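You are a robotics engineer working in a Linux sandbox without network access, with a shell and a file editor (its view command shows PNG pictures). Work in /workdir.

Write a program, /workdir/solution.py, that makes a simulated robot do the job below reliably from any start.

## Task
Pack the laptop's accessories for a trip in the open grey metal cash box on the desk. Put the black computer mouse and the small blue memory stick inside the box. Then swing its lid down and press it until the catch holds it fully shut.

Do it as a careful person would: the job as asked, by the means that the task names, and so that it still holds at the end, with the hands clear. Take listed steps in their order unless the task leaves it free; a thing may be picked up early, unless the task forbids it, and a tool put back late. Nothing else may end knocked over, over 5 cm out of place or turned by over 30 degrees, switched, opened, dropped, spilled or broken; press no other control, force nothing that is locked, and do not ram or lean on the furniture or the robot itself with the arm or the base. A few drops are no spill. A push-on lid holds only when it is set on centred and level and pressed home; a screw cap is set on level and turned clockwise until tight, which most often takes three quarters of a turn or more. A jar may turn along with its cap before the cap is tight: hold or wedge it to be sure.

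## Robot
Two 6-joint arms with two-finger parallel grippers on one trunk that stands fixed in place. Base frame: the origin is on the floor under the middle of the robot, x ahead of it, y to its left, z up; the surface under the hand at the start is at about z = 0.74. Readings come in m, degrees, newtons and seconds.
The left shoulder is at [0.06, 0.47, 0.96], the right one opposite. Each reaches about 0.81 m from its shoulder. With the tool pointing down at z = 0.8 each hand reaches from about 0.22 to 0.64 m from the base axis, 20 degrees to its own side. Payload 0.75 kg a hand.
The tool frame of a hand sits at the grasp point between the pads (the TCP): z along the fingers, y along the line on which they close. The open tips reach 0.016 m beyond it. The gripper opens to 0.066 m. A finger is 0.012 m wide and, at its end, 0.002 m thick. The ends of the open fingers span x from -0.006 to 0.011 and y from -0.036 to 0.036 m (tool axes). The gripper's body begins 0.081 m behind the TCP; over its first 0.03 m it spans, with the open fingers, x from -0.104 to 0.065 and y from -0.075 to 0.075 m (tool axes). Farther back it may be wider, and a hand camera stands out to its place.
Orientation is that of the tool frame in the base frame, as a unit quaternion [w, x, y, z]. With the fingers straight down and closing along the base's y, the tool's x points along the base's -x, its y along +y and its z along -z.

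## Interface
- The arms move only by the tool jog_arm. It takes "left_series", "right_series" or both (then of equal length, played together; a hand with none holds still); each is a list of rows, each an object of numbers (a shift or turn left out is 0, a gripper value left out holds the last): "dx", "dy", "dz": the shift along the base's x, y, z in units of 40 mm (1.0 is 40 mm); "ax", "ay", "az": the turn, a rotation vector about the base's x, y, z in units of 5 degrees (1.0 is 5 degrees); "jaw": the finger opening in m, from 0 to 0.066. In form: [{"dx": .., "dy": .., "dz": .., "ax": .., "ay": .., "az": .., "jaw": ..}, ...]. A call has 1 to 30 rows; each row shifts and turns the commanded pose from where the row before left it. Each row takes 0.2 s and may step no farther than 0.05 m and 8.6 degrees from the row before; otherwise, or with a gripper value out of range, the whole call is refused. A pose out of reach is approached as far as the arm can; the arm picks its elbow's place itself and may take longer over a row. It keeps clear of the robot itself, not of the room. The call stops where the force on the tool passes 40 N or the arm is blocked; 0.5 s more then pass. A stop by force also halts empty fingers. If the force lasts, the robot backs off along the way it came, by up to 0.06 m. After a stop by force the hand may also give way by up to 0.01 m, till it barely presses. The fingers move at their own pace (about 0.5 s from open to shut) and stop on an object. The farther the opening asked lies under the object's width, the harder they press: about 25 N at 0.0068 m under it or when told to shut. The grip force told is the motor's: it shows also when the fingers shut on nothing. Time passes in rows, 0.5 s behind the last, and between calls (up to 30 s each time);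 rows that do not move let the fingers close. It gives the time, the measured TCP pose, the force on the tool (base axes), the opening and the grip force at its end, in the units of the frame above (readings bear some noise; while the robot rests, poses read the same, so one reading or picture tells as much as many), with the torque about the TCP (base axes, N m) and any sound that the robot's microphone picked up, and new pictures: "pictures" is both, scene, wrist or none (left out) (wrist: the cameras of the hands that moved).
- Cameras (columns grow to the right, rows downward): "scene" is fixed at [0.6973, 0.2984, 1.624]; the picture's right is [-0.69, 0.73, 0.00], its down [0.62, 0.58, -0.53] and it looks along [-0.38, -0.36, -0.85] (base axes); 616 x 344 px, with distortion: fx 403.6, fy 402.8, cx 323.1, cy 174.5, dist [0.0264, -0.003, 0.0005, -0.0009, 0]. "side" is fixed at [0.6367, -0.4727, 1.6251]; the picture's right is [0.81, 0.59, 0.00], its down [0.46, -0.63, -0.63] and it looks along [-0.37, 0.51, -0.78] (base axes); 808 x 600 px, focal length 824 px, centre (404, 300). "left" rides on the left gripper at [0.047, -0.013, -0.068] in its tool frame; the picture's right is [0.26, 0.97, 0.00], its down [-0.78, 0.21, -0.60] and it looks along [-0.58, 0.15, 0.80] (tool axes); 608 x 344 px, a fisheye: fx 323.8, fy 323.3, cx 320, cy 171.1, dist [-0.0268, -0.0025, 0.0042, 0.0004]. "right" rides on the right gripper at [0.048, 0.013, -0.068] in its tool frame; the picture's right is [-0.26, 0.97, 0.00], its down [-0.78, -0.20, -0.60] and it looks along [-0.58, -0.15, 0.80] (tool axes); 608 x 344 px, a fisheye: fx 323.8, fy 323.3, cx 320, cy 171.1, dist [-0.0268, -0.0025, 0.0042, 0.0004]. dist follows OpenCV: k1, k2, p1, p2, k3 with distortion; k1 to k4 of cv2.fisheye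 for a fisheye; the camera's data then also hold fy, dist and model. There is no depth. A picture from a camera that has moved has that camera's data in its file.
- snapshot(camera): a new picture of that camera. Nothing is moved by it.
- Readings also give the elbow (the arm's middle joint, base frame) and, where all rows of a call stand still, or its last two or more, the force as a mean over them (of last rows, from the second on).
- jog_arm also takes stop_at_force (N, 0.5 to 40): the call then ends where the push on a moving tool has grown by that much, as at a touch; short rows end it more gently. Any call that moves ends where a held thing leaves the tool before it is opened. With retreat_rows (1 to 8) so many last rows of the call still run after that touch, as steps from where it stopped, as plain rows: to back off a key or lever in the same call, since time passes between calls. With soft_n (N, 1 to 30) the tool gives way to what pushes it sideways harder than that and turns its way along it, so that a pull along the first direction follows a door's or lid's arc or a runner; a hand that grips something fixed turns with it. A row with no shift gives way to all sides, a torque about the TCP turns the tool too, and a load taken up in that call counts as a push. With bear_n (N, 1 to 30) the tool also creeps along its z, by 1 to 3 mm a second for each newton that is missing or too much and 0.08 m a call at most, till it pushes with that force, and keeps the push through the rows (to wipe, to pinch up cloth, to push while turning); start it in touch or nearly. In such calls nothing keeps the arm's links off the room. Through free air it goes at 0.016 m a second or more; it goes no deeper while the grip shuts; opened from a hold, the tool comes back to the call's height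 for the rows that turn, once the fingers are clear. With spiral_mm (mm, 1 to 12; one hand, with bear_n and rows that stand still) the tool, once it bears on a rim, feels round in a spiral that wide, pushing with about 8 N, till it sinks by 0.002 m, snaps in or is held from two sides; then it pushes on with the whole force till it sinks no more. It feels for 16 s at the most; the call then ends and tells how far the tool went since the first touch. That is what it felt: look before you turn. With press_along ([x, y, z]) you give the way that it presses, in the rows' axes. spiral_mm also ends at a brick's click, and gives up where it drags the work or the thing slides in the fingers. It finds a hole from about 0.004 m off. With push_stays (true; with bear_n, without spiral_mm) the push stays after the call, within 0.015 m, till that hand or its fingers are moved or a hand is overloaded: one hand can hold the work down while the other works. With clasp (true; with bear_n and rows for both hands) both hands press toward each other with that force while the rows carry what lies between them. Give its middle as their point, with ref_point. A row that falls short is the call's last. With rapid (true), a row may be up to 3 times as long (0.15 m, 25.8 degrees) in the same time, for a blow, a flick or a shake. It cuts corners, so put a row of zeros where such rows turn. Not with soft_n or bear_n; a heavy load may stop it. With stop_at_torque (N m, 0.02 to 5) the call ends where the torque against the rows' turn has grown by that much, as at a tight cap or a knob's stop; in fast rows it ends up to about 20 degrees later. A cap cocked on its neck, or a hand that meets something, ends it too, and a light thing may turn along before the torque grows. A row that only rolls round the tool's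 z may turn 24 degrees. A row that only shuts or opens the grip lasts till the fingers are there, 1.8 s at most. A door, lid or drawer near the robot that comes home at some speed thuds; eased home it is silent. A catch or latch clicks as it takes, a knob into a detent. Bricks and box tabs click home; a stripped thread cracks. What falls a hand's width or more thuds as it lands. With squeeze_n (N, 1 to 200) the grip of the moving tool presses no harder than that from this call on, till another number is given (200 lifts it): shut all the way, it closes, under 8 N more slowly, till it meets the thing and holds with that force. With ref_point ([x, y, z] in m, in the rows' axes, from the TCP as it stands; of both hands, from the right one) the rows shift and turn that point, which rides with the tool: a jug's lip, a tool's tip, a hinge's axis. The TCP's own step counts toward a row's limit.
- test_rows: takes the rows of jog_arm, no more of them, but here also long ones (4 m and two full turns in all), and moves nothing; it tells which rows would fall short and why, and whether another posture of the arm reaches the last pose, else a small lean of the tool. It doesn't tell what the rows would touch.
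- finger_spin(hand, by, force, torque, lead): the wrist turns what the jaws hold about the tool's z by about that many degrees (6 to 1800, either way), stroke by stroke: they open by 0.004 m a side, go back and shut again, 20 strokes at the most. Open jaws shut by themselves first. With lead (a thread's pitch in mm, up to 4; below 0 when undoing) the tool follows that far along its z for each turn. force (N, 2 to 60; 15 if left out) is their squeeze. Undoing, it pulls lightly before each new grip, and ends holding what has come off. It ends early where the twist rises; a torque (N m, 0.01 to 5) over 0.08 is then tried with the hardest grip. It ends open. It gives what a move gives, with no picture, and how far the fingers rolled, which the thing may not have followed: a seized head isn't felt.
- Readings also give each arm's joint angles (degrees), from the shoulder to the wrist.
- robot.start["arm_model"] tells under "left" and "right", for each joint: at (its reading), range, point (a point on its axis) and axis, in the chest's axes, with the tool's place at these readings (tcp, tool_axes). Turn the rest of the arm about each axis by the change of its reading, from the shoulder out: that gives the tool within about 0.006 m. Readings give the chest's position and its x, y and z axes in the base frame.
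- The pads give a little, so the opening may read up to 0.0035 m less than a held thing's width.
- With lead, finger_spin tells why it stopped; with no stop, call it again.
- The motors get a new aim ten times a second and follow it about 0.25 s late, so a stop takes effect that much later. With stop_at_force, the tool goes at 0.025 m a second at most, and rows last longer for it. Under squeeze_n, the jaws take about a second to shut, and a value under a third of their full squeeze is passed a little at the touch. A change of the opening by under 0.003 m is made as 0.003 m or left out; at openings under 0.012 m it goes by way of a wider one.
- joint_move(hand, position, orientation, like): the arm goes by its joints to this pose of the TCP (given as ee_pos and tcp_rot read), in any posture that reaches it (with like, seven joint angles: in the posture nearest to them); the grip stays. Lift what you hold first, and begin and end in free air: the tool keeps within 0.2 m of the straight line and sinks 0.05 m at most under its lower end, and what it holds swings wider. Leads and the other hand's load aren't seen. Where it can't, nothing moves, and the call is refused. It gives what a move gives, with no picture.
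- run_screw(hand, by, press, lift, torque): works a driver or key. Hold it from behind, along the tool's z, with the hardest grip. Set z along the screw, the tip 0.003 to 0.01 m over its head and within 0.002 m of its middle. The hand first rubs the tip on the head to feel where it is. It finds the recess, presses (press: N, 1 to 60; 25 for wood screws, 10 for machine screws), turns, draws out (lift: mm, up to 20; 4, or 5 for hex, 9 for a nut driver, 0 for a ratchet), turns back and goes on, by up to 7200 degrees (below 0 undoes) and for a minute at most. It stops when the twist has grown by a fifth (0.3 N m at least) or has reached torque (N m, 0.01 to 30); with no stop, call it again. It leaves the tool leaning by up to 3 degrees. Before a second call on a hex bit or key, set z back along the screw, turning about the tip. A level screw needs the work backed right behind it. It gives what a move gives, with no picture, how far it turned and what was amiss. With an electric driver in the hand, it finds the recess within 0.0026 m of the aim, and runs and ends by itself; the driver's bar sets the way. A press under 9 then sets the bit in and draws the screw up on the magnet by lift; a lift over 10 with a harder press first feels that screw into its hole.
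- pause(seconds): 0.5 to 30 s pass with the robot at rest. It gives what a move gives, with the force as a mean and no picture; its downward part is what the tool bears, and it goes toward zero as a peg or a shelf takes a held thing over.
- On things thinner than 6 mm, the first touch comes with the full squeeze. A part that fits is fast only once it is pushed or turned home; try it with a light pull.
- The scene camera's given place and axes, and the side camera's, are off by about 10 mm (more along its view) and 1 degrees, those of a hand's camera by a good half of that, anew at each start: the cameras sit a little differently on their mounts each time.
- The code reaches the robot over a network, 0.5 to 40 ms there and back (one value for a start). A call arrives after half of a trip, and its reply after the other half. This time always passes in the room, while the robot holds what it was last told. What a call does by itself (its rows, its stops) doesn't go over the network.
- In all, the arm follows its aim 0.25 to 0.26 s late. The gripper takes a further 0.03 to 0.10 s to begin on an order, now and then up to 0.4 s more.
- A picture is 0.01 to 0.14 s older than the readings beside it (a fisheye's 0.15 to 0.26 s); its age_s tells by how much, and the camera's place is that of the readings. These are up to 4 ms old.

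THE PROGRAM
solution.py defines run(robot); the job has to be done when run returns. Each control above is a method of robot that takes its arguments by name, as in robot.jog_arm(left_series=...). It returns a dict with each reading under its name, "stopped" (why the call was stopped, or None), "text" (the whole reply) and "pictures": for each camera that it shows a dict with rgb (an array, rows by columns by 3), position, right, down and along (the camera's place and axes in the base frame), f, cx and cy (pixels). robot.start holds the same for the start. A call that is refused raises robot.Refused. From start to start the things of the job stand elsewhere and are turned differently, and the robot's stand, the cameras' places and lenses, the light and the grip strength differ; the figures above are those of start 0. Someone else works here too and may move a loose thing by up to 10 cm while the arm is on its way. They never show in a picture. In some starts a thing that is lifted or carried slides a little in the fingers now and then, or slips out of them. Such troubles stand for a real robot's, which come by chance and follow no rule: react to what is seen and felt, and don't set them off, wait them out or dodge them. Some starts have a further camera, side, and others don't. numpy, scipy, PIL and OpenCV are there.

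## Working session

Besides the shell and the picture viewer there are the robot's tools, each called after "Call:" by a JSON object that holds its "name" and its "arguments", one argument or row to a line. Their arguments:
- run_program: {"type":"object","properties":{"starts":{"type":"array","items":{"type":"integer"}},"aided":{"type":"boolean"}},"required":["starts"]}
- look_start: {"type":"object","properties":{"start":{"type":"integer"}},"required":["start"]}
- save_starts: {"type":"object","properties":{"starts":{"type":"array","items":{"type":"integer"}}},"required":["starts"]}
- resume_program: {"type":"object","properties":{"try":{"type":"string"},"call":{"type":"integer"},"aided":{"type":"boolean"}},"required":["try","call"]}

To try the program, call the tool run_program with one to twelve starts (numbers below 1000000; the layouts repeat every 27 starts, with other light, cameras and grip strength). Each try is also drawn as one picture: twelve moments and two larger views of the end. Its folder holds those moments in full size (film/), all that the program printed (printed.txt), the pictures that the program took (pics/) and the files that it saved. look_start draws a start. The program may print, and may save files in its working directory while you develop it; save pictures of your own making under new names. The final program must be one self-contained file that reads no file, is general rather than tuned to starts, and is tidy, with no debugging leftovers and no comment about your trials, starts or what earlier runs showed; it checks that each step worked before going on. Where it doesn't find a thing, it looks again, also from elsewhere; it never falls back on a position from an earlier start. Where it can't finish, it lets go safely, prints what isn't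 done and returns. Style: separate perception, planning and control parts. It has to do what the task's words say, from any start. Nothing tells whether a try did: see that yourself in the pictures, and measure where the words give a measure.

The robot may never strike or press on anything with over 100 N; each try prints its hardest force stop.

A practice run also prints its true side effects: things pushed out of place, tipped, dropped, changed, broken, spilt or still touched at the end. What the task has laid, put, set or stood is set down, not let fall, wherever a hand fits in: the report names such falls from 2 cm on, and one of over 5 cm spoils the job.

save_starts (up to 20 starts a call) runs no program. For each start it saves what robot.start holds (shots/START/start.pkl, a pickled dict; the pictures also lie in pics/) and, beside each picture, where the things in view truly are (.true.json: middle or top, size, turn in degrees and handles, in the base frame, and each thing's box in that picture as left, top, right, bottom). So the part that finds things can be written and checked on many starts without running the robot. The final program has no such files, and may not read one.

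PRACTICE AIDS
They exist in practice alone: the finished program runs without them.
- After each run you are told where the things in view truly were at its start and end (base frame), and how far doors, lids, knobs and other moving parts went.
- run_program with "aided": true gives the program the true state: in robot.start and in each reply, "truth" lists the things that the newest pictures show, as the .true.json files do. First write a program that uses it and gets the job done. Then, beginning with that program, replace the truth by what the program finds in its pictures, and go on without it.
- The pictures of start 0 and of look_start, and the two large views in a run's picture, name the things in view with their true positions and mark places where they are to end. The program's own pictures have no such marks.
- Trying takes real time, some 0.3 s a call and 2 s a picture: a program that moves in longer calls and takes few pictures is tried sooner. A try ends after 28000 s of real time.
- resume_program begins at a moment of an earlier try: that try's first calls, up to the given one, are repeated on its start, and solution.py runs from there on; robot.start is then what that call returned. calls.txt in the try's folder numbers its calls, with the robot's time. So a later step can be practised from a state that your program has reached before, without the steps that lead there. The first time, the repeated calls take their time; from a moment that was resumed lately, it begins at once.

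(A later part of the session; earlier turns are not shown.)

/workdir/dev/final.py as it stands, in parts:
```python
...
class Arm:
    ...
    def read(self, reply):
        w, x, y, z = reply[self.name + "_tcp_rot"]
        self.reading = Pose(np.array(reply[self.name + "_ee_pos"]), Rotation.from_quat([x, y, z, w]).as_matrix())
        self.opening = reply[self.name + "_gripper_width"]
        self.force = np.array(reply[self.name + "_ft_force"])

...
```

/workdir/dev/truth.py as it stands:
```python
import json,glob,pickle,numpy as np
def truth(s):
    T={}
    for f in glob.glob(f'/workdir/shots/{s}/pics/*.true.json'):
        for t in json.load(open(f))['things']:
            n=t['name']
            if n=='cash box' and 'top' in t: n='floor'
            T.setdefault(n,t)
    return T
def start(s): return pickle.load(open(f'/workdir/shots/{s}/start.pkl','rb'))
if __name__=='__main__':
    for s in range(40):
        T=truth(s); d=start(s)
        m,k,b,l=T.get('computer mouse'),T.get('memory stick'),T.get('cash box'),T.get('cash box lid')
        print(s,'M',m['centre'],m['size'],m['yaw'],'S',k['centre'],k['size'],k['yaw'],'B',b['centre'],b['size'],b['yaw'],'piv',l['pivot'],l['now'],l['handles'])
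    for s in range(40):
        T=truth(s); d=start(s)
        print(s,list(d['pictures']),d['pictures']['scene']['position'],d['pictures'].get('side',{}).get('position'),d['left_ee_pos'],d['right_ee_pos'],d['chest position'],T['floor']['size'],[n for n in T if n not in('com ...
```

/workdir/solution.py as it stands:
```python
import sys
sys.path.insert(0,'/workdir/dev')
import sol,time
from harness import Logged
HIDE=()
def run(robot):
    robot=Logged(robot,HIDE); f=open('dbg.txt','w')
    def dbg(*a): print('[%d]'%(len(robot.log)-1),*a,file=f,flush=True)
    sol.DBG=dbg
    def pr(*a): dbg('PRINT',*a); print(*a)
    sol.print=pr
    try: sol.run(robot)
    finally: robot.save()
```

```bash
cd /workdir; cat dev/parts/00_head.py dev/parts/10_geom.py dev/parts/15_models.py
```

```text
"""Pack the mouse and the memory stick into the cash box and shut its lid.

Parts: geometry (cameras, arm model), perception (fitting shapes to pictures),
planning (grasps, places, paths), control (moving the arms) and the job itself.
Lengths are in metres and angles in radians unless a name says otherwise.
"""
import copy
from collections import namedtuple

import cv2
import numpy as np
from scipy import ndimage
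from scipy.spatial import ConvexHull
from scipy.spatial.transform import Rotation

DESK_Z = 0.74
HANDS = ("left", "right")
UP = np.array([0.0, 0.0, 1.0])
DEG = np.pi / 180
DBG = lambda *a: None


# =============================================================================
# Geometry
# =============================================================================

def turn(vector):
    """Rotation matrix (or matrices) of a rotation vector."""
    vector = np.asarray(vector, float)
    return Rotation.from_rotvec(vector.reshape(-1, 3)).as_matrix().reshape(vector.shape + (3,))


def turn_about(axis, angle):
    """Rotation matrix (or matrices) about coordinate axis 0, 1 or 2."""
    i, j = (axis + 1) % 3, (axis + 2) % 3
    R = np.zeros(np.shape(angle) + (3, 3))
    R[..., axis, axis] = 1
    R[..., i, i] = R[..., j, j] = np.cos(angle)
    R[..., j, i] = np.sin(angle)
    R[..., i, j] = -R[..., j, i]
    return R


def turn_vector(matrix):
    return Rotation.from_matrix(matrix).as_rotvec()


def unit(vectors):
    return vectors / (np.linalg.norm(vectors, axis=-1, keepdims=True) + 1e-12)


def wrap(angle, period=2 * np.pi):
    return (angle + period / 2) % period - period / 2


def grid(*axes):
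    """All combinations of the axes' values, one to a row."""
    return np.stack(np.meshgrid(*axes, indexing="ij"), -1).reshape(-1, len(axes))


def placed(points, spot):
    """Points of a thing's own frame in the base frame; spot is (x, y, yaw) on the desk."""
    spot = np.asarray(spot, float)
    origin = np.concatenate([spot[..., :2], np.full(spot.shape[:-1] + (1,), DESK_Z)], -1)
    return points @ np.swapaxes(turn_about(2, spot[..., 2]), -1, -2) + origin[..., None, :]


def unplaced(points, spot):
    """Points of the base frame in the frame of a thing that stands at spot."""
    return (points - [spot[0], spot[1], DESK_Z]) @ turn_about(2, spot[2])


class Pose(namedtuple("Pose", "p R")):
    """Place and orientation of a tool; p and R may hold many poses along their first axes."""

    def shifted(self, shift):
        return Pose(self.p + shift, self.R)

    def pick(self, index):
        return Pose(self.p[index], self.R[index])

    def carry(self, points):
        return points @ np.swapaxes(self.R, -1, -2) + self.p[..., None, :]


class Blocks(namedtuple("Blocks", "centres axes halves roundings")):
    """Rounded rectangular solids."""

    @classmethod
    def spanning(cls, point, *ranges, rounding=0.0015):
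        """The block that point(a, b, c) sweeps over three ranges."""
        ranges = np.array(ranges, float)
        middle = ranges.mean(1)
        axes = np.column_stack([point(*(middle + step)) - point(*middle) for step in np.eye(3)])
        return cls(point(*middle)[None], axes[None], np.ptp(ranges, axis=1)[None] / 2, np.array([rounding]))

    @classmethod
    def joined(cls, parts):
        return cls(*map(np.concatenate, zip(*parts)))

    def at(self, spot):
        return Blocks(placed(self.centres, spot), turn_about(2, spot[2]) @ self.axes, self.halves, self.roundings)

    def distance(self, points):
        flat = points.reshape(-1, 3).T.astype(np.float32)
        nearest = np.ones(flat.shape[1], np.float32)
        for centre, axes, half, rounding in zip(*(np.float32(part) for part in self)):
            beyond = np.abs(axes.T @ flat - (centre @ axes)[:, None]) - half[:, None]
            outside = np.sqrt(np.sum(np.maximum(beyond, 0) ** 2, 0))
            nearest = np.minimum(nearest, outside + np.minimum(beyond.max(0), 0) - rounding)
        return nearest.reshape(points.shape[:-1])

    def hide(self, points, eyes):
        """Whether a block lies between each point and its eye."""
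        start = np.einsum("...ki,kij->...kj", points[..., None, :] - self.centres, self.axes)
        way = np.einsum("...i,kij->...kj", eyes - points, self.axes) + 1e-12
        reach = (self.halves + self.roundings[:, None] / 2) / np.abs(way)
        enter, leave = np.max(-start / way - reach, -1), np.min(-start / way + reach, -1)
        return np.any((enter < leave) & (leave > 0) & (enter < 1), -1)


class Camera:
    """A lens at a place; the columns of axes are its right, down and viewing directions.

    Its errors are reckoned as a turn about its pivot and a shift.
    """

    def __init__(self, data):
        self.position = self.pivot = np.array(data["position"], float)
        u, _, vt = np.linalg.svd(np.column_stack([data["right"], data["down"], data["along"]]))
        self.axes = u @ vt
        self.focal = np.array([data["f"], data.get("fy", data["f"])])
        self.centre = np.array([data["cx"], data["cy"]])
        self.fisheye = data.get("model") == "fisheye"
        self.dist = np.zeros(5)
        if data.get("dist") is not None:
            self.dist[:len(data["dist"])] = data["dist"]
        self.size = np.array(data["rgb"].shape[1::-1])

    def at(self, position, axes, pivot):
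        other = copy.copy(self)
        other.position, other.axes, other.pivot = position, axes, pivot
        return other

    def nudged(self, change):
        """The camera turned by change[:3] and shifted by change[3:]; change may hold many."""
        R, pivot = turn(change[..., :3]), self.pivot + change[..., 3:]
        return self.at(pivot + R @ (self.position - self.pivot), R @ self.axes, pivot)

    def _bend(self, angle):
        k, t = self.dist, angle * angle
        return angle * (1 + t * (k[0] + t * (k[1] + t * (k[2] + t * k[3]))))

    def project_own(self, points):
        """Pixels of points given in the camera's own axes."""
        x, y, z = points[..., 0], points[..., 1], points[..., 2]
        if self.fisheye:
            r = np.hypot(x, y) + 1e-9
            scale = self._bend(np.minimum(np.arctan2(r, z), 1.6)) / r
            u, v = x * scale, y * scale
        else:
            k, z = self.dist, np.maximum(z, 1e-3)
            u, v = np.clip(x / z, -2, 2), np.clip(y / z, -2, 2)
            r2 = u * u + v * v
            scale = 1 + r2 * (k[0] + r2 * (k[1] + r2 * k[4]))
            u, v = (u * scale + 2 * k[2] * u * v + k[3] * (r2 + 2 * u * u),
                    v * scale + 2 * k[3] * u * v + k[2] * (r2 + 2 * v * v))
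        return np.stack([u, v], -1) * self.focal + self.centre

    def project(self, points):
        position = self.position[:, None] if self.position.ndim > 1 else self.position
        return self.project_own((points - position) @ self.axes)

    def rays(self, pixels):
        """Unit directions, in the base frame, in which the pixels look."""
        flat = (np.asarray(pixels, float) - self.centre) / self.focal
        guess = flat
        for _ in range(6):
            if self.fisheye:
                angle = np.linalg.norm(guess, axis=-1, keepdims=True) + 1e-9
                own = np.concatenate([guess * np.sin(angle) / angle, np.cos(angle)], -1)
            else:
                own = np.concatenate([guess, np.ones_like(guess[..., :1])], -1)
            guess = guess + flat - (self.project_own(own) - self.centre) / self.focal
        return unit(own) @ self.axes.T

    def on_level(self, pixels, z):
        """Where the pixels' rays meet the level z (far off if they never do)."""
        rays = self.rays(pixels)
        return self.position + rays * ((z - self.position[2]) / np.minimum(rays[..., 2:], -1e-3))

    def shows(self, pixels, margin=0):
        return np.all((pixels >= margin) & (pixels <= self.size - 1 - margin), axis=-1)


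class ArmModel:
    """Closed-form kinematics of one arm, elbow up and wrist bent downward.

    Joints: azimuth, rise of the upper arm, rise of the forearm, forearm roll,
    wrist bend and tool roll. The hand is truly turned by tilt, a rotation vector
    in the arm's plane of work, from where its motors read it.
    """
    TOOL_AXES = np.array([[0.0, 0.0, 1.0], [0.0, 1.0, 0.0], [-1.0, 0.0, 0.0]])

    def __init__(self, model, chest):
        points = np.array(model["point"]) + chest
        shoulder, elbow, wrist = points[1], points[3], points[5]
        self.shoulder = shoulder
        self.upper = np.linalg.norm(elbow - shoulder)
        self.fore = np.linalg.norm(wrist - elbow)
        self.hand = np.linalg.norm(np.array(model["tcp"]) + chest - wrist)
        rise = np.arcsin((elbow - shoulder)[2] / self.upper)
        self.lowest_rise = rise - (model["range"][1][1] - model["at"][1]) * DEG
        self.most_bend = model["range"][5][1] * DEG
        self.most_roll = model["range"][6][1] * DEG
        self.tilt = np.zeros(3)

    def heading(self, position):
        offset = position - self.shoulder
        return turn_about(2, np.arctan2(offset[..., 1], offset[..., 0]))

    def _tilted(self, pose, tilt):
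        heading = self.heading(pose.p)
        return Pose(pose.p, heading @ turn(tilt) @ np.swapaxes(heading, -1, -2) @ pose.R)

    def as_true(self, reading):
        return self._tilted(reading, self.tilt)

    def as_read(self, pose):
        return self._tilted(pose, -self.tilt)

    def _forearm_axes(self, azimuth, rise):
        return turn_about(2, azimuth) @ turn_about(1, -rise)

    def joints(self, pose):
        pose = self.as_read(pose)
        offset = pose.p - self.hand * pose.R[..., 2] - self.shoulder
        span = np.clip(np.linalg.norm(offset, axis=-1), 0.05, None)
        azimuth = np.arctan2(offset[..., 1], offset[..., 0])
        rise = np.arcsin(np.clip(offset[..., 2] / span, -1, 1))
        a, b = self.upper, self.fore
        upper = rise + np.arccos(np.clip((a * a + span * span - b * b) / (2 * a * span), -1, 1))
        fore = rise - np.arccos(np.clip((b * b + span * span - a * a) / (2 * b * span), -1, 1))
        m = np.swapaxes(self._forearm_axes(azimuth, fore), -1, -2) @ pose.R @ self.TOOL_AXES.T
        return np.stack([azimuth, upper, fore, np.arctan2(m[..., 1, 0], -m[..., 2, 0]),
                         np.arccos(np.clip(m[..., 0, 0], -1, 1)),
                         np.arctan2(m[..., 0, 1], m[..., 0, 2])], -1)

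    def elbow_and_wrist(self, joints):
        elbow = self.shoulder + self.upper * self._forearm_axes(joints[..., 0], joints[..., 1])[..., 0]
        return elbow, elbow + self.fore * self._forearm_axes(joints[..., 0], joints[..., 2])[..., 0]

    def pose(self, joints):
        R = (self._forearm_axes(joints[..., 0], joints[..., 2]) @ turn_about(0, joints[..., 3])
             @ turn_about(1, joints[..., 4]) @ turn_about(0, joints[..., 5]) @ self.TOOL_AXES)
        return self.as_true(Pose(self.elbow_and_wrist(joints)[1] + self.hand * R[..., 2], R))

    def slack(self, joints):
        """The angle that is left before the first joint limit or singular posture."""
        elbow_bend = joints[..., 1] - joints[..., 2]
        return np.min([joints[..., 1] - self.lowest_rise,
                       (elbow_bend - 18 * DEG) / 2,
                       150 * DEG - elbow_bend,
                       110 * DEG - np.abs(joints[..., 3]),
                       joints[..., 4] - 12 * DEG,
                       self.most_bend - joints[..., 4],
                       (self.most_roll - np.abs(joints[..., 5])) / 3], axis=0)


# =============================================================================
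# Models of the hand and of the things on the desk
# =============================================================================

TIP = np.array([0.0025, 0.0, 0.016])  # the point between the fingertips, in the tool frame
FULL_OPEN = 0.066
# Spheres (x, y, z, radius) in the tool frame; a finger's y counts from its inner face.
FINGER = np.array([[0.0027, 0.001, 0.012, 0.004], [0.001, 0.005, 0.000, 0.008], [0.0, 0.009, -0.016, 0.012],
                   [-0.002, 0.014, -0.036, 0.018], [-0.003, 0.016, -0.062, 0.023]])
PALM = np.array([[x, y, -0.100, 0.021] for x in (-0.017, 0.017) for y in (-0.057, -0.02, 0.02, 0.057)]
                + [[0.047, 0, -0.076, 0.026], [-0.081, 0, -0.103, 0.028], [-0.081, 0, -0.126, 0.028],
                   [-0.045, 0, -0.125, 0.025], [0, 0, -0.15, 0.042], [0, 0, -0.2, 0.04]])

BOX_HALF_LENGTH, BOX_FRONT, BOX_BACK = 0.1237, -0.0843, 0.0812  # box frame: x along the hinge, y toward it
BOX_RIM, BOX_FLOOR = 0.053, 0.004
LID_OPEN, LID_LENGTH, LID_THICK = 105 * DEG, 0.1683, 0.0212


def hand_spheres(opening):
    """The spheres of a hand, the two fingertips first."""
    finger = FINGER + [0, opening / 2, 0, 0]
    return np.concatenate([np.stack([finger, finger * [1, -1, 1, 1]], 1).reshape(-1, 4), PALM])


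def arm_spheres(model, joints, spheres):
    """Centres and radii of the given spheres of the tool frame and of the forearm."""
    elbow, wrist = model.elbow_and_wrist(joints)
    forearm = wrist[..., None, :] + np.linspace(0.17, 1, 6)[:, None] * (elbow - wrist)[..., None, :]
    return (np.concatenate([model.pose(joints).carry(spheres[:, :3]), forearm], -2),
            np.r_[spheres[:, 3], [0.038] * 6])


def upright(x, y, z):
    return np.stack(np.broadcast_arrays(x, y, z), -1)


def hinged(pivot_y, pivot_z, angle):
    """Maps (along the hinge, out from it, through the leaf) of a lid into its thing's frame."""
    return lambda along, out, through: upright(along, pivot_y - out * np.cos(angle) + through * np.sin(angle),
                                               pivot_z + out * np.sin(angle) + through * np.cos(angle))


def box_lid(angle):
    return hinged(0.086, 0.054, angle)


def rectangle(point, half, low, high, level, trim=0.012):
    """The four sides, short of their corners, of a rectangle mapped by point(a, b, level)."""
    return ([(point(-half + trim, b, level), point(half - trim, b, level)) for b in (low, high)]
            + [(point(a, low + trim, level), point(a, high - trim, level)) for a in (-half, half)])


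def tray(point, half, low, high, bottom, rim, inset=0.002):
    """The bottom and the four walls of a tray mapped by point(a, b, c), just within its edges."""
    half, low, high = half - inset, low + inset, high - inset
    bottom, rim = np.array([bottom, rim]) + np.sign(rim - bottom) * inset * np.array([1, -1])
    return ([Blocks.spanning(point, (a, a), (low, high), (bottom, rim)) for a in (-half, half)]
            + [Blocks.spanning(point, (-half, half), (b, b), (bottom, rim)) for b in (low, high)]
            + [Blocks.spanning(point, (-half, half), (low, high), (bottom, bottom))])


class Shape:
    """A thing that is known by its edges: points on them, what hides them and what must not be touched.

    search gives the steps, in place and in degrees of yaw, at which it is looked for.
    """

    def __init__(self, name, edges, hiding, bulk, footprint, search, spacing=0.011):
        points, tangents = [], []
        for start, end in np.array(edges, float):
            count = int(np.linalg.norm(end - start) / spacing) + 1
            points.append(start + np.outer((np.arange(count) + 0.5) / count, end - start))
            tangents.append(np.tile(unit(end - start), (count, 1)))
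        self.name, self.points, self.tangents = name, np.concatenate(points), np.concatenate(tangents)
        self.hiding, self.bulk = Blocks.joined(hiding), Blocks.joined(bulk)
        self.footprint = grid([-1, 1], [-1, 1], [0]) * [*footprint, 0]
        self.step, self.yaws = search[0], np.arange(0, 360, search[1]) * DEG

    def visible_edges(self, spot, eye):
        """Points and tangents, in the thing's own frame, that can be seen from the eye."""
        free = ~self.hiding.hide(self.points, unplaced(eye, spot))
        return self.points[free], self.tangents[free]


def box_shape(angle):
    half, lid = BOX_HALF_LENGTH, box_lid(angle)
    edges = (rectangle(upright, half, BOX_FRONT, BOX_BACK, BOX_RIM)
             + rectangle(upright, half - 0.001, BOX_FRONT + 0.001, BOX_BACK - 0.001, 0.004)
             + rectangle(lid, half - 0.0018, 0.0024, LID_LENGTH, LID_THICK))
    if angle > 0:
        edges += rectangle(lid, half, 0.0024, LID_LENGTH, -0.001)
        edges += rectangle(upright, half - 0.0053, BOX_FRONT + 0.0053, BOX_BACK - 0.0053, 0.003)
    body = tray(upright, half, BOX_FRONT, BOX_BACK, -0.001, BOX_RIM, 0.0025)
    slab = Blocks.spanning(lid, (-half, half), (0, LID_LENGTH + 0.003), (0, LID_THICK))
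    handle = Blocks.spanning(lid, (-0.05, 0.05), (0.08, 0.09), (LID_THICK, 0.038))
    return Shape("cash box", edges, body + tray(lid, half, 0.0024, LID_LENGTH, LID_THICK, -0.002, 0.003),
                 body[:4] + [slab, handle], (half, BOX_BACK), (0.02, 10))


def laptop_shape():
    half, depth, top, screen = 0.172, 0.12, 0.016, hinged(0.121, 0.021, 113 * DEG)
    edges = (rectangle(upright, half, -depth, depth, top) + rectangle(upright, 0.15, -0.037, 0.083, top)
             + rectangle(upright, 0.05, -0.111, -0.051, top) + rectangle(screen, half, 0, 0.24, 0)[1:])
    leaf = Blocks.spanning(screen, (0.003 - half, half - 0.003), (0, 0.237), (0.002, 0.002))
    bulk = [Blocks.spanning(upright, (-half, half), (-depth, depth), (0, top), rounding=0.002),
            Blocks.spanning(screen, (-half, half), (0, 0.24), (0, 0.006), rounding=0.008)]
    return Shape("laptop", edges, [leaf], bulk, (half, depth), (0.03, 10), spacing=0.016)


def mug_shape():
    radius, rim = 0.043, 0.095
    around = np.linspace(0, 2 * np.pi, 25)
    ring = upright(radius * np.cos(around), radius * np.sin(around), rim)
    pens = Blocks.spanning(upright, (0, 0), (0, 0), (0.02, 0.135), rounding=0.035)
    cup = Blocks.spanning(upright, (-0.012, 0.012), (-0.012, 0.012), (0, 0.065), rounding=0.042)
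    return Shape("mug", list(zip(ring, ring[1:])), [Blocks.spanning(upright, (-0.02, 0.02), (-0.02, 0.02), (0, 0.08))],
                 [pens, cup], (0.03, 0.03), (0.01, 360), spacing=0.012)


def stand_shape():
    half, profile = 0.033, [(-0.029, 0.002), (0.048, 0.002), (-0.012, 0.085), (-0.052, 0.056)]
    edges = [(upright(-half, *corner), upright(half, *corner)) for corner in profile]
    plates = []
    for start, end in zip(profile, profile[1:]):
        edges += [(upright(side, *start), upright(side, *end)) for side in (-half, half)]
        run, rise = np.subtract(end, start)
        plates.append(Blocks.spanning(hinged(*start, np.arctan2(rise, -run)), (0.003 - half, half - 0.003),
                                      (0.003, np.hypot(run, rise) - 0.003), (0, 0)))
    bulk = Blocks.spanning(upright, (-half, half), (-0.05, 0.05), (0, 0.086), rounding=0.005)
    return Shape("phone stand", edges, plates, [bulk], (half, 0.03), (0.015, 24))


OPEN_BOX, SHUT_BOX = box_shape(LID_OPEN), box_shape(0.0)
BYSTANDERS = (laptop_shape(), mug_shape(), stand_shape())


class Thing:
    """A small dome on a flat base that is known by its outline; its frame has x along its length.

    shade turns a colour picture into one in which the thing is dark. The fingers go round it
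    at the given opening, and hold it well at its waist, where they stop at firm_grip or wider.
    Once it has fallen, it may lie rolled over about its length by one of the rolls (degrees).
    """
    WAIST = 0.005

    def __init__(self, name, half, squareness, shade, rolls, reach, opening, firm_grip):
        self.name, self.half, self.shade = name, np.array(half), shade
        self.opening, self.firm_grip = opening, firm_grip
        around, up = grid(np.arange(0, 360, 5), np.arange(0, 86, 5)).T * DEG
        plan, profile = (np.sign(circle) * np.abs(circle) ** (2 / power) for circle, power in zip(
            (np.array([np.cos(around), np.sin(around)]), np.array([np.cos(up), np.sin(up)])), squareness))
        self.surface = upright(*(plan * profile[0]), 2 * profile[1]) * half
        rolled = [self.surface @ turn_about(0, roll * DEG) for roll in rolls]
        self.rolled = [points - [0, (points[:, 1].min() + points[:, 1].max()) / 2, points[:, 2].min()]
                       for points in rolled]
        self.bulk = Blocks.spanning(upright, (half[1] - reach, reach - half[1]), (0, 0), (0, 2 * half[2] - half[1]),
                                    rounding=half[1])
        self.spheres = np.array([[x, 0, half[2], half[1]] for x in np.linspace(-1, 1, 3) * (reach - half[1])])


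MOUSE = Thing("computer mouse", (0.0525, 0.030, 0.017), (2, 2.3), lambda rgb: rgb.mean(2),
              rolls=range(105, 256, 15), reach=0.0525, opening=FULL_OPEN, firm_grip=0.058)
STICK = Thing("memory stick", (0.019, 0.009, 0.0045), (12, 10),
              lambda rgb: 120 * np.minimum((rgb[..., 0] + 12) / (rgb[..., 2] + 12), 1) ** 2,
              rolls=[90], reach=0.031, opening=0.036, firm_grip=0.007)
```

```bash
cd /workdir; cat dev/parts/20_views.py dev/parts/22_shapes.py
```

```text
# =============================================================================
# Perception: pictures, edges and the hand cameras
# =============================================================================

def sample(image, pixels, smooth=True):
    """Values of an image at pixels of any shape; zero outside the image."""
    flat = pixels.reshape(-1, 2).astype(np.float32)
    padded = np.resize(flat, (len(flat) // 1024 + 1, 1024, 2)) if len(flat) else np.zeros((1, 1, 2), np.float32)
    values = cv2.remap(image, padded, None, cv2.INTER_LINEAR if smooth else cv2.INTER_NEAREST)
    return values.reshape((-1,) + image.shape[2:])[:len(flat)].reshape(pixels.shape[:-1] + image.shape[2:])


def normals_in_picture(camera, points, tangents):
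    """Pixels of points on edges, and the edges' unit normals there."""
    pixels = camera.project(points)
    along = unit(camera.project(points + 0.001 * tangents) - pixels)
    return pixels, np.stack([-along[..., 1], along[..., 0]], -1)


def robust_fit(residuals, start, prior, spread, steps=3):
    """Gauss-Newton fit that discounts residuals beyond 1; returns parameters and covariance."""
    x = np.array(start, float)
    information = np.diag(1 / spread ** 2) if np.ndim(spread) == 1 else np.linalg.inv(spread)
    for _ in range(steps):
        r = residuals(x)
        jacobian = np.stack([(residuals(x + step) - r) / 1e-5 for step in np.eye(len(x)) * 1e-5], -1)
        weighted = jacobian.T / (1 + r * r)
        normal = weighted @ jacobian + information
        x -= np.linalg.solve(normal, weighted @ r + information @ (x - prior))
    return x, np.linalg.inv(normal)


def dark_rim(grey, pixels, outward, reach):
    """Near each pixel, the sharpest step from dark to bright along its outward normal.

    Returns the steps' pixels and whether each is a clear one.
    """
    offsets = np.arange(-reach - 2, reach + 2.1, 0.5)
    line = pixels[:, None] + offsets[:, None] * outward[:, None]
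    values = sample(grey, line)
    inside, outside = values[:, :-8], values[:, 8:]
    rise = values[:, 6:-2] - values[:, 2:-6]
    contrast = (outside - inside) / (outside + inside + 15)
    best = np.argmax(rise * np.clip(contrast, 0, 0.4) * np.exp(-0.5 * (offsets[4:-4] / reach) ** 2), 1)
    rows = np.arange(len(pixels))
    return line[rows, best + 4], (contrast[rows, best] > 0.2) & (inside[rows, best] > 0)


def finger_edges(opening, back):
    """Outline of both fingers as a hand camera sees it: points, tangents and outward directions."""
    points, tangents, outward = [], [], []
    across = np.linspace(0.0013, 0.0072, 8)
    for side in (-1, 1):
        mirror = np.array([1, side, 1])
        for start, way, lengths, out in (
                ([-0.0022, 0, TIP[2]], [-0.354, 0.098, -1], back[::-1], [-1, 0, 0]),
                ([-0.0022, 0, TIP[2]], [1, 0, 0], across, [0, -1, 0]),
                ([0.0076, 0.0021, TIP[2]], [0.204, 0.426, -1], back, [1, 1, 0])):
            points.append((np.add(start, [0, opening / 2, 0]) + np.outer(lengths, way)) * mirror)
            tangents.append(np.tile(way * mirror, (len(lengths), 1)))
            outward.append(np.tile(out * mirror, (len(lengths), 1)))
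    return np.concatenate(points), unit(np.concatenate(tangents)), np.concatenate(outward)


class HandEye:
    """Where a hand's camera sits on the tool, measured on the outline of the open fingers."""
    SPREAD = np.array([0.008] * 3 + [0.005] * 3)

    def __init__(self, data, pose):
        given = Camera(data)
        position = (given.position - pose.p) @ pose.R
        self.nominal = given.at(position, pose.R.T @ given.axes, position)
        self.change = np.zeros(6)
        self.support = 0.0
        self.brightest = np.zeros(data["rgb"].shape[:2], np.float32)

    @property
    def mount(self):
        return self.nominal.nudged(self.change)

    def camera(self, pose):
        return self.mount.at(pose.p + pose.R @ self.mount.position, pose.R @ self.mount.axes, pose.p)

    def learn(self, rgb):
        """Adds a picture with empty, fully open fingers; only they are dark in all of these."""
        self.brightest = np.maximum(self.brightest, cv2.GaussianBlur(rgb.mean(2, dtype=np.float32), (0, 0), 0.7))
        points, tangents, outward = finger_edges(FULL_OPEN, np.linspace(0.002, 0.04, 14))
        trials = [self._fit(change, points, tangents, outward)
                  for change in [self.change] + self._guesses(points, tangents, outward)]
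        self.support, self.change = max(trials, key=lambda trial: trial[0])

    def _outline(self, camera, points, tangents, outward):
        pixels, normals = normals_in_picture(camera, points, tangents)
        facing = np.sum((camera.project(points + 0.001 * outward) - pixels) * normals, -1, keepdims=True)
        return pixels, normals * np.sign(facing)

    def _guesses(self, points, tangents, outward):
        if self.support > 0.9:
            return []
        shifts = grid(*[np.arange(-0.014, 0.0141, 0.00175)] * 3)
        pixels, normals = self._outline(self.nominal, points - shifts[:, None], tangents, outward)
        bright, dark = (sample(self.brightest, pixels + side * normals) for side in (5, -5))
        score = np.clip((bright - dark) / (bright + dark + 15), -0.2, 0.5).mean(1)
        return [np.r_[0, 0, 0, shifts[i]] for i in np.argsort(-score)[:3]]

    def _fit(self, change, points, tangents, outward):
        for reach in (9, 6, 4, 3):
            pixels, normals = self._outline(self.nominal.nudged(change), points, tangents, outward)
            found, clear = dark_rim(self.brightest, pixels, normals, reach)

            def misses(x):
                return np.sum((self.nominal.nudged(x).project(points) - found) * normals, -1)[clear]
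            change, _ = robust_fit(lambda x: misses(x) * 4 / reach, change, np.zeros(6), self.SPREAD)
        return np.sum(np.abs(misses(change)) < 1) / len(points), change

    def finger_mask(self, opening):
        """The part of the picture that the fingers hide, with a margin."""
        mask = np.zeros(self.brightest.shape, np.uint8)
        outline = self.mount.project(finger_edges(opening, np.linspace(0.001, 0.085, 24))[0])
        for finger in np.split(outline, 2):
            cv2.fillPoly(mask, [np.round(finger).astype(np.int32)], 1)
        margin = 9 if self.support > 0.5 else 31
        return cv2.dilate(mask, cv2.getStructuringElement(cv2.MORPH_ELLIPSE, (margin, margin)))


class View:
    """A picture with its camera, how far off that camera may be, and what is derived from it."""
    DIRECTIONS = 8

    def __init__(self, source, rgb, camera, spread, hidden):
        self.source, self.camera = source, camera
        self.spread = np.repeat(spread, 3)
        self.seen = 1 - hidden
        self.rgb = cv2.GaussianBlur(rgb.astype(np.float32), (0, 0), 0.8)
        self.grey = self.rgb.mean(2) + 0.01
        tone = np.sqrt(self.rgb + 4)
        self.slopes = [cv2.Sobel(tone, -1, 1, 0) / 8, cv2.Sobel(tone, -1, 0, 1) / 8]
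        self._edge_maps = {}

    def sees(self, pixels):
        return sample(self.seen, pixels, smooth=False) > 0

    def pixels_per_metre(self, point):
        return self.camera.focal[0] / np.linalg.norm(point - self.camera.position)

    def doubt(self, point):
        """About how far off this view may place a point."""
        return self.spread[3] + self.spread[0] * np.linalg.norm(point - self.camera.pivot)

    @staticmethod
    def _edge_strength(slope_x, slope_y, normals):
        across = np.linalg.norm(slope_x * normals[..., :1] + slope_y * normals[..., 1:], axis=-1)
        along = np.linalg.norm(slope_y * normals[..., :1] - slope_x * normals[..., 1:], axis=-1)
        return np.maximum(across - 1.5 * along, 0)

    def edge_near(self, pixels, normals, reach):
        """How well an edge with these normals runs within reach of the pixels (about 0 to 1)."""
        size = 2 * int(reach) + 1
        if size not in self._edge_maps:
            maps = []
            for angle in np.arange(self.DIRECTIONS) * np.pi / self.DIRECTIONS:
                strength = self._edge_strength(*self.slopes, np.float32([np.cos(angle), np.sin(angle)]))
                strength = cv2.blur(strength / (strength + 0.4), (3, 3)) * self.seen
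                maps.append(cv2.blur(cv2.dilate(strength, np.ones((size, size))), (size, size)))
            maps = np.array(maps)
            self._edge_maps[size] = (maps - 0.7 * maps.mean(0)) * self.seen
        direction = np.round(np.arctan2(normals[..., 1], normals[..., 0]) * self.DIRECTIONS / np.pi)
        column, row = np.moveaxis(np.clip(pixels + 0.5, 0, self.camera.size - 1).astype(int), -1, 0)
        return self._edge_maps[size][direction.astype(int) % self.DIRECTIONS, row, column] * self.camera.shows(pixels)

    def edge_along(self, pixels, normals, reach):
        """The most fitting edge on each normal: its pixel and a weight (0 where there is none)."""
        offsets = np.arange(-reach, reach + 0.1, 0.5)
        line = pixels[:, None] + offsets[:, None] * normals[:, None]
        strength = self._edge_strength(*(sample(slope, line) for slope in self.slopes), normals[:, None])
        strength *= self.sees(line) & (strength > 0.1)
        peak = np.zeros(strength.shape, bool)
        peak[:, 1:-1] = (strength[:, 1:-1] >= strength[:, :-2]) & (strength[:, 1:-1] > strength[:, 2:])
        weight = peak * strength / (strength + 0.4)
        rows, best = np.arange(len(pixels)), np.argmax(weight * np.exp(-(offsets / reach) ** 2), 1)
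        return line[rows, best], weight[rows, best]


def mask_spheres(mask, camera, centres, radii):
    """Marks where the camera sees these spheres."""
    for centre, radius in zip(centres, radii):
        depth = (centre - camera.position) @ camera.axes[:, 2]
        if depth > radius:
            pixel = np.round(camera.project(centre)).astype(int).tolist()
            cv2.circle(mask, pixel, int(camera.focal[0] * radius / depth), 1, -1)


def mask_blocks(mask, camera, blocks):
    """Marks where the camera sees these blocks."""
    for centre, axes, half, rounding in zip(*blocks):
        points = centre + (grid(*[np.linspace(-1, 1, 4)] * 3) * (half + rounding)) @ axes.T
        pixels = camera.project(points[unit(points - camera.position) @ camera.axes[:, 2] > 0.3])
        if len(pixels):
            cv2.fillConvexPoly(mask, cv2.convexHull(np.round(pixels).astype(np.int32)), 1)


# =============================================================================
# Perception: things with sharp edges
# =============================================================================

Fit = namedtuple("Fit", "spot changes supports")


def match_edges(shape, view, camera, spot, reach):
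    """Pairs the visible edge points with the picture's edges."""
    points, tangents = shape.visible_edges(spot, camera.position)
    pixels, normals = normals_in_picture(camera, placed(points, spot), tangents @ turn_about(2, spot[2]).T)
    shown = view.sees(pixels) & camera.shows(pixels, 3)
    found, weights = view.edge_along(pixels[shown], normals[shown], reach)
    return points[shown], found, normals[shown], weights


def fit_shape(shape, views, spot, spot_spread, changes, reaches, prior=None):
    """Fits the thing's spot and the views' camera errors together.

    A view's support is the share of its edge points that match, less where few are in view.
    """
    x = np.concatenate([spot, *changes])
    prior = np.r_[spot if prior is None else prior, np.zeros(6 * len(views))]
    spread = np.concatenate([spot_spread] + [view.spread for view in views])

    def cameras(x):
        return [view.camera.nudged(change) for view, change in zip(views, x[3:].reshape(-1, 6))]

    def misses(x):
        return [np.sum((camera.project(placed(points, x[:3])) - found) * normals, -1)
                for camera, (points, found, normals, _) in zip(cameras(x), matches)]

    for reach in reaches:
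        matches = [match_edges(shape, view, camera, x[:3], reach) for view, camera in zip(views, cameras(x))]
        weights = np.concatenate([match[3] for match in matches])
        x, _ = robust_fit(lambda x: np.concatenate(misses(x)) * weights * 3.5 / reach, x, prior, spread, 2)
    supports = [np.sum(np.minimum(2 * match[3], 1) * (np.abs(miss) < 1.2)) / (len(miss) + len(shape.points) / 10)
                for match, miss in zip(matches, misses(x))]
    return Fit(x[:3], list(x[3:].reshape(-1, 6)), np.array(supports))


def edge_scores(view, camera, points, tangents, spots, reach):
    """How many of the edge points have a fitting edge near them, for each of many spots."""
    pixels = camera.project(placed(points, spots))
    along = camera.project(placed(points + 0.001 * tangents, spots)) - pixels
    return view.edge_near(pixels, np.stack([-along[..., 1], along[..., 0]], -1), reach).sum(-1)


def register(shape, view, spot, spot_spread, trials=2500, kept=5):
    """Fits one view to a thing whose spot is roughly known, from many starting guesses."""
    rng = np.random.default_rng(0)
    points, tangents = (part[::2] for part in shape.visible_edges(spot, view.camera.position))
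    spots = spot + rng.normal(size=(trials, 3)) * spot_spread
    changes = rng.normal(size=(trials, 6)) * view.spread
    reach = 5 if view.camera.fisheye else 2
    score = edge_scores(view, view.camera.nudged(changes), points, tangents, spots, reach)
    fits = [fit_shape(shape, [view], spots[i], spot_spread, [changes[i]],
                      (2.5 * reach, 2 * reach, 1.5 * reach, max(reach, 3), 3, 2.5), prior=spot)
            for i in np.argsort(-score)[:kept]]
    return max(fits, key=lambda fit: fit.supports[0])


def likely_spots(shape, views, zone, count, taken=None):
    """The spots in the zone (x and y ranges) at which the views show most of the shape's edges."""
    xs, ys = (np.arange(low, high + shape.step / 2, shape.step) for low, high in zone)
    middle = np.r_[np.mean(zone, 1), DESK_Z]
    every = len(shape.points) // 70 + 1
    total = np.zeros((len(shape.yaws), len(xs), len(ys)))
    for view in views:
        reach = max(0.45 * shape.step * view.pixels_per_metre(middle), 1)
        for layer, yaw in zip(total, shape.yaws):
            points, tangents = shape.visible_edges(np.r_[middle[:2], yaw], view.camera.position)
            scores = edge_scores(view, view.camera, points[::every], tangents[::every], grid(xs, ys, [yaw]), reach)
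            scores = scores.reshape(layer.shape)
            leeway = ndimage.maximum_filter(scores, 2 * round(view.doubt(middle) / shape.step) + 1)
            layer += np.maximum(0.3 * scores + 0.7 * leeway, 0) ** 2
    if taken is not None:
        total *= taken.distance(grid(xs, ys, [DESK_Z + 0.01])).reshape(total.shape[1:]) > 0.025
    peaks = np.argwhere(total == ndimage.maximum_filter(total, (3, 5, 5), mode=("wrap", "nearest", "nearest")))
    peaks = peaks[np.argsort(-total[tuple(peaks.T)])[:count]]
    return [np.array([xs[i], ys[j], shape.yaws[k]]) for k, i, j in peaks]


def mean_spot(spots, weights, period=2 * np.pi):
    spots = np.array(spots)
    yaw = spots[np.argmax(weights), 2]
    spots[:, 2] = yaw + wrap(spots[:, 2] - yaw, period)
    return np.average(spots, axis=0, weights=weights)


def find_box(shape, views, zone):
    """The spot of the box in views whose cameras may be far off, or None."""
    def trial(spot):
        fits = [register(shape, view, spot, np.array([0.012, 0.012, 4 * DEG]), kept=3) for view in views]
        merits = np.array([max(fit.supports[0] - 0.25, 1e-3) ** 2 for fit in fits])
        return merits.sum(), mean_spot([fit.spot for fit in fits], merits)

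    trials = [trial(spot) for spot in likely_spots(shape, views, zone, 4)]
    trials.append(trial(max(trials, key=lambda pair: pair[0])[1] + [0, 0, np.pi]))
    merit, spot = max(trials, key=lambda pair: pair[0])
    return spot if merit > 0.06 else None


def fit_box(shape, views, spot):
    """The views that show the box well, and their common fit; None if there are none."""
    fits = [register(shape, view, spot, np.full(3, 1e-3)) for view in views]
    good = [i for i, fit in enumerate(fits) if fit.supports[0] > 0.3]
    if not good:
        return None
    views = [views[i] for i in good]
    return views, fit_shape(shape, views, spot, np.array([0.03, 0.03, 0.2]), [fits[i].changes[0] for i in good],
                            (4, 3, 2.5))


def find_bystander(shape, views, zone, taken):
    """The spot of a laptop, mug or the like in views whose cameras are well known, or None."""
    best, most = None, 0.3
    for spot in likely_spots(shape, views, zone, 8, taken):
        fit = fit_shape(shape, views, spot, np.array([0.02, 0.02, 0.2]), [np.zeros(6)] * len(views), (14, 9, 5, 3))
        merit = np.sum(np.maximum(fit.supports - 0.25, 0) ** 2)
        if merit > most:
            best, most = fit.spot, merit
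        if most > 0.7:
            break
    return best
```

```bash
cd /workdir; cat dev/parts/24_things.py dev/parts/30_desk.py; cat dev/build.py
```

```text
# =============================================================================
# Perception: the mouse and the stick
# =============================================================================

Sighting = namedtuple("Sighting", "state support doubt eye rise is_upright")


def lying(points, state):
    """A thing's points in the base frame; its state is x, y, yaw and the height of its underside over the desk."""
    return placed(points, state[:3]) + state[3] * UP


def outline(surface, camera, state, count=48):
    """Points on the outline of a convex surface, and its outward normals in the picture."""
    pixels = camera.project(lying(surface, state))
    corners = cv2.convexHull(pixels.astype(np.float32), returnPoints=False)[:, 0]
    corners = np.r_[corners, corners[0]]
    sides = np.diff(pixels[corners], axis=0)
    length = np.r_[0, np.cumsum(np.linalg.norm(sides, axis=1))]
    at = np.interp((np.arange(count) + 0.5) / count * length[-1], length, np.arange(len(corners)))
    side, share = at.astype(int), at[:, None] % 1
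    points = (1 - share) * surface[corners[side]] + share * surface[corners[side + 1]]
    return points, unit(sides[side, ::-1] * [1, -1])


def fit_outline(thing, surface, view, blocks, state, doubt, least_shown):
    """Fits the outline of the thing in one posture, starting within about doubt of its place.

    Its distance is left free in the fit, and then follows from the level on which it lies.
    """
    camera, shade = view.camera, thing.shade(view.rgb).astype(np.float32)
    scale = view.pixels_per_metre(np.r_[state[:2], DESK_Z])
    blur = max(0.035 * thing.half[1] * scale, 1)  # in pixels; a glossy rim mirrors the desk
    x, spread = np.array(state, float), np.array([0.02, 0.02, 0.5, 0.008])
    for reach in np.maximum(doubt * scale * np.array([1.3, 1, 0.7, 0.4, 0.2, 0.1]), 2.5 * blur):
        points, normals = outline(surface, camera, x)
        pixels = camera.project(lying(points, x))
        hidden = blocks.hide(lying(points, np.r_[x[:3], BOX_FLOOR]), camera.position)
        shown = view.sees(pixels) & camera.shows(pixels, 4) & ~hidden
        found, clear = dark_rim(shade, pixels, blur * normals, reach / blur)

        def misses(x):
            return np.sum((camera.project(lying(points, x)) - found) * normals, -1)[shown & clear]
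        x, _ = robust_fit(lambda x: misses(x) * 3 / reach, x, state, spread)
    matching = np.sum(np.abs(misses(x)) < 0.7 * blur + 0.0004 * scale)
    middle = camera.project(upright(x[0], x[1], DESK_Z + x[3] + thing.half[2]))
    middle = camera.on_level(middle, DESK_Z + state[3] + thing.half[2])
    return Sighting(np.r_[middle[:2], x[2], state[3]], matching / max(shown.sum(), least_shown * len(points)),
                    view.doubt(middle), camera.position, x[3] - state[3], surface is thing.surface)


def fit_thing(thing, view, blocks, state, doubt, may_be_tipped, least_shown=0.75):
    """Fits the thing standing upright or, where that fits badly and it may have tipped, rolled over."""
    def merit(one):
        return one.support - (one.rise / 0.045) ** 2 + 0.12 * one.is_upright

    sightings = [fit_outline(thing, thing.surface, view, blocks, state, doubt, least_shown)]
    if may_be_tipped and merit(sightings[0]) < 0.92:
        sightings += [fit_outline(thing, surface, view, blocks, state, doubt, least_shown) for surface in thing.rolled]
    return max(sightings, key=merit)


def dark_patches(thing, view, blocks, zone, count):
    """Spots in the zone where the picture, laid flat on the desk, has a dark patch of the thing's form."""
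    cell = thing.half[1] / 5
    xs, ys = (np.arange(low, high, cell) for low, high in zone)
    pixels = view.camera.project(grid(xs, ys, [DESK_Z + thing.half[2]])).reshape(len(xs), len(ys), 2)
    shade = sample(thing.shade(view.rgb).astype(np.float32), pixels)
    around = cv2.morphologyEx(shade, cv2.MORPH_CLOSE, np.ones((21, 21)))
    darkness = np.clip(2.5 * (around - shade) / (around + 15) - 0.3, 0, 1) * view.sees(pixels)
    radius = int(thing.half[0] / cell) + 5
    offsets = grid(*[np.arange(-radius, radius + 1) * cell] * 2, [0])
    yaws, scores = np.arange(0, 180, 15) * DEG, []
    for yaw in yaws:
        own = (offsets @ turn_about(2, yaw))[:, :2]
        inner, rim, outer = (np.linalg.norm(own / (thing.half[:2] + grown * cell), axis=1) < 1 for grown in (0, 2, 4.5))
        kernel = inner / inner.sum() - (outer & ~rim) / (outer & ~rim).sum()
        scores.append(cv2.filter2D(darkness.astype(np.float32), -1, kernel.reshape(2 * radius + 1, -1)))
    best = np.max(scores, 0)
    peaks = np.argwhere((best > 0.3) & (best == cv2.dilate(best, np.ones((15, 15)))))
    spots = [np.array([xs[i], ys[j], yaws[np.argmax([score[i, j] for score in scores])]])
             for i, j in peaks[np.argsort(-best[tuple(peaks.T)])]]
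    return [spot for spot in spots
            if not blocks.hide(np.r_[spot[:2], DESK_Z + 2 * thing.half[2]], view.camera.position)][:count]


def sight_thing(thing, views, blocks, zone, may_be_tipped):
    """All places in the zone at which one of the views seems to show the thing."""
    sightings = [fit_thing(thing, view, blocks, np.r_[spot, 0], thing.half[1] / 2, may_be_tipped)
                 for view in views for spot in dark_patches(thing, view, blocks, zone, 3)]
    return [sighting for sighting in sightings if sighting.support > (0.55 if sighting.is_upright else 0.7)]


def agreed_state(sightings, witnesses):
    """The state on which the sightings agree best, if they do so from that many viewpoints; else None."""
    best, most = None, 0.2
    for one in sightings:
        group = [other for other in sightings
                 if np.linalg.norm(other.state[:2] - one.state[:2]) < 0.01 + 1.5 * (one.doubt + other.doubt)]
        merit = sum(other.support - 0.5 for other in group)
        apart = [all(np.linalg.norm(other.eye - earlier.eye) > 0.06 for earlier in group[:i])
                 for i, other in enumerate(group)]
        if merit > most and sum(apart) >= witnesses:
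            best, most = group, merit
    if best is None:
        return None
    return mean_spot([one.state for one in best], [one.support ** 4 / one.doubt ** 2 for one in best], np.pi)


# =============================================================================
# What is known about the desk
# =============================================================================

DESK_ZONE = ((0.17, 0.86), (-0.42, 0.55))  # x and y ranges in which things are looked for
DESK_TOP = Blocks.spanning(upright, (0.16, 0.9), (-0.8, 0.8), (DESK_Z - 0.1, DESK_Z), rounding=0)
PLATFORM = Blocks.spanning(upright, (-0.4, 0.18), (-0.65, 0.65), (0.7, 0.83))  # what the arms stand on
CLEAR_Z = DESK_Z + 0.26  # nothing on or beside a desk is taken to stand taller than this


def unexplored(x_range, y_range, top=CLEAR_Z):
    return Blocks.spanning(upright, x_range, y_range, (DESK_Z, top))


def zone_around(spot, radius):
    return tuple((middle - radius, middle + radius) for middle in spot[:2])


class Desk:
    """Where the box, the things to pack and the bystanders are."""

    def __init__(self):
        self.box, self.box_shape = None, OPEN_BOX
        self.bystanders = {}
        self.things = {}
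        self.touched = set()  # things that may no longer be upright
        self.stood_on = []  # places on which a thing has been seen to lie
        self.explored = False

    def standing(self):
        return [shape.bulk.at(spot) for shape, spot in self.bystanders.items()]

    def hiding(self):
        return Blocks.joined([self.box_shape.hiding.at(self.box)] + self.standing())

    def surroundings(self, without=None):
        """All that the arms keep clear of, but for the desk top and the box."""
        if not self.explored:
            return [PLATFORM, unexplored((0.16, 0.9), (-0.8, 0.8))]
        (low, high), farthest = DESK_ZONE[1], max([self.box[0] + 0.2] + [s[0] for s in self.bystanders.values()])
        return ([PLATFORM, unexplored((0.3, 0.9), (-0.9, low - 0.08)), unexplored((0.3, 0.9), (high, 0.9)),
                 unexplored((farthest + 0.075, 1.2), (-0.9, 0.9), top=1.6)] + self.standing()
                + [thing.bulk.at(state[:3]) for thing, state in self.things.items()
                   if thing is not without and self.box_shape is OPEN_BOX])

    def obstacles(self, without=None):
        box = [self.box_shape.bulk.at(self.box)] if self.explored else []
        return Blocks.joined(self.surroundings(without) + box)

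    def depth_in_box(self, places):
        """How far places (x, y) lie within the box's walls; below zero outside."""
        own = unplaced(upright(places[..., 0], places[..., 1], DESK_Z), self.box)
        return np.minimum(BOX_HALF_LENGTH - np.abs(own[..., 0]), BOX_BACK - np.abs(own[..., 1]))

    def is_packed(self, thing):
        """Whether the thing lies within the box's walls along its whole length."""
        if thing not in self.things:
            return False
        centres = placed(thing.spheres[:, :3], self.things[thing][:3])
        return self.depth_in_box(centres).min() > 0.75 * thing.half[1] - 0.008

    def unpacked(self):
        return [thing for thing in (MOUSE, STICK) if not self.is_packed(thing)]

    def depth_on_desk(self, places):
        """How far places lie within the area that is surely desk: that between the things that stand on it."""
        corners = [placed(shape.footprint, spot)[:, :2]
                   for shape, spot in [(OPEN_BOX, self.box), *self.bystanders.items()]]
        sides = ConvexHull(np.vstack(corners + self.stood_on)).equations
        return -np.max(places[..., :2] @ sides[:, :2].T + sides[:, 2], -1)

    def sure_places(self, margin):
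        places = grid(*(np.arange(low, high, 0.025) for low, high in DESK_ZONE))
        return places[(self.depth_on_desk(places) > margin) & (self.depth_in_box(places) < 0)]

    def risk_of_fall(self, points):
        """Grows with the height of a load, and where it could slip off the desk or onto a bystander."""
        below = upright(points[..., 0], points[..., 1], DESK_Z + 0.01)
        margin = np.minimum(self.depth_on_desk(points) + 0.03,
                            Blocks.joined([PLATFORM] + self.standing()).distance(below))
        return 150 * (points[..., 2] - DESK_Z) ** 2 + 6 * np.exp(-np.maximum(margin, 0) / 0.025)
import glob,sys,re,ast
src=''.join(open(f).read() for f in sorted(glob.glob('/workdir/dev/parts/*.py')))
open('/workdir/dev/sol.py','w').write(src)
def strip(src):
    drop=set()
    for n in ast.walk(ast.parse(src)):
        if (isinstance(n,ast.Expr) and isinstance(n.value,ast.Call) and getattr(n.value.func,'id','')=='DBG') or (isinstance(n,ast.Assign) and getattr(n.targets[0],'id','')=='DBG'):
            drop|=set(range(n.lineno-1,n.end_lineno))
    out=''.join(l for i,l in enumerate(src.splitlines(True)) if i not in drop)
    assert 'DBG' not in out; compile(out,'solution.py','exec')
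    return out
open('/workdir/dev/final.py','w').write(strip(src))
if len(sys.argv)>1: open('/workdir/solution.py','w').write(strip(src))
```

```bash
cd /workdir; python dev/build.py; awk 'length>120{print FILENAME":"FNR": "length}' dev/final.py; wc -l dev/final.py; python - <<'E'
import ast,re,collections
src=open('/workdir/dev/final.py').read()
t=ast.parse(src)
names=[]
for n in ast.walk(t):
    if isinstance(n,(ast.FunctionDef,ast.ClassDef)): names.append(n.name)
    if isinstance(n,ast.Assign):
        for g in n.targets:
            for m in ast.walk(g):
                if isinstance(m,ast.Name): names.append(m.id)
                if isinstance(m,ast.Attribute): names.append(m.attr)
for k in sorted(set(names)):
    if len(re.findall(r'\b'+k+r'\b',src))<2: print('unused',k)
# unused locals / args
for f in ast.walk(t):
    if isinstance(f,ast.FunctionDef):
        st={m.id for m in ast.walk(f) if isinstance(m,ast.Name) and isinstance(m.ctx,ast.Store)}|{a.arg for a in f.args.args}
        ld={m.id for m in ast.walk(f) if isinstance(m,ast.Name) and isinstance(m.ctx,ast.Load)}
        u=st-ld-{'_','self','cls'}
        if u: print(f.name,u)
print([f.name for f in ast.walk(t) if isinstance(f,(ast.FunctionDef,ast.ClassDef)) and not ast.get_docstring(f) and f.end_lineno-f.lineno>6])
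E
which pyflakes flake8 pylint; cat dev/t7.py | head -50
```

```text
dev/final.py:1265: 121
1939 dev/final.py
['box_shape', 'laptop_shape', 'mug_shape', 'stand_shape', 'run', 'distance', '__init__', '__init__', 'joints', '__init__', '__init__', '_guesses', '_fit', '__init__', 'rate', '__init__', '_slides', 'travel']
from surv import *
from truth import start
class R: pass
r=R(); r.start=start(0); rig=Rig(r); M={h:a.model for h,a in rig.arms.items()}
EN={2:[.557,.242],22:[.457,.242],13:[.507,.342],16:[.507,.292]}
def tdesk(s):
    T=truth(s); d=Desk(); d.box=tspot(s); d.explored=True
    e=None
    for ss in (s,s+27):
        if ss<40 and 'laptop enter key' in truth(ss): e=np.array(truth(ss)['laptop enter key']['centre'][:2])
    if e is None: e=np.array(EN.get(s,[.507,.292]))
    for sh,o in zip(BYSTANDERS,([-.022,.12],[.227,-.104],[.195,-.267])): d.bystanders[sh]=np.r_[e+o,-np.pi/2]
    for th in(MOUSE,STICK): d.things[th]=np.r_[T[th.name]['centre'][:2],T[th.name]['yaw']*DEG,0]; d.stood_on.append(d.things[th][:2])
    return d
if __name__=='__main__':
  for s in map(int,sys.argv[1:]) if len(sys.argv)>1 else range(27):
    d=tdesk(s); line=''; t0=time.time()
    for th in(MOUSE,STICK):
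        line+=' | '+th.name[-5:]
        for k in range(4):
            P=MovePlanner(M,d,th,[]); g=P.best_move([])
            if not g: line+=' NONE'; break
            if g.slides: line+=' SLIDE %s(%d,%d) %s'%(g.hand[0],*np.round(LEANS[g.lean]/DEG),np.round((g.end-g.start)[:3]*[1e3,1e3,1/DEG]))
            else: line+=' %s(%d,%d) %.1f/%.1f h%.1f'%(g.hand[0],*np.round(LEANS[g.lean]/DEG),P._stations(g.hand,g.start[None],True)[0,g.lean],P._stations(g.hand,g.end[None],False)[0,g.lean],P._carrying_cost(g))
            d.things[th]=g.end
            if d.is_packed(th): break
    for f in(plan_swing,plan_press):
        b=f(M,d); line+=' | '+('NONE' if b is None else '%s %d sl%d'%(b[0][0],np.arccos(-b[1][0].R[2,2])/DEG+.5,min(M[b[0]].slack(M[b[0]].joints(p)) for p in b[1])/DEG))
    print(s,line,'%.0fs'%(time.time()-t0),flush=True)which: no pyflakes in (/usr/local/sbin:/usr/local/bin:/usr/sbin:/usr/bin:/sbin:/bin)
which: no flake8 in (/usr/local/sbin:/usr/local/bin:/usr/sbin:/usr/bin:/sbin:/bin)
which: no pylint in (/usr/local/sbin:/usr/local/bin:/usr/sbin:/usr/bin:/sbin:/bin)
```

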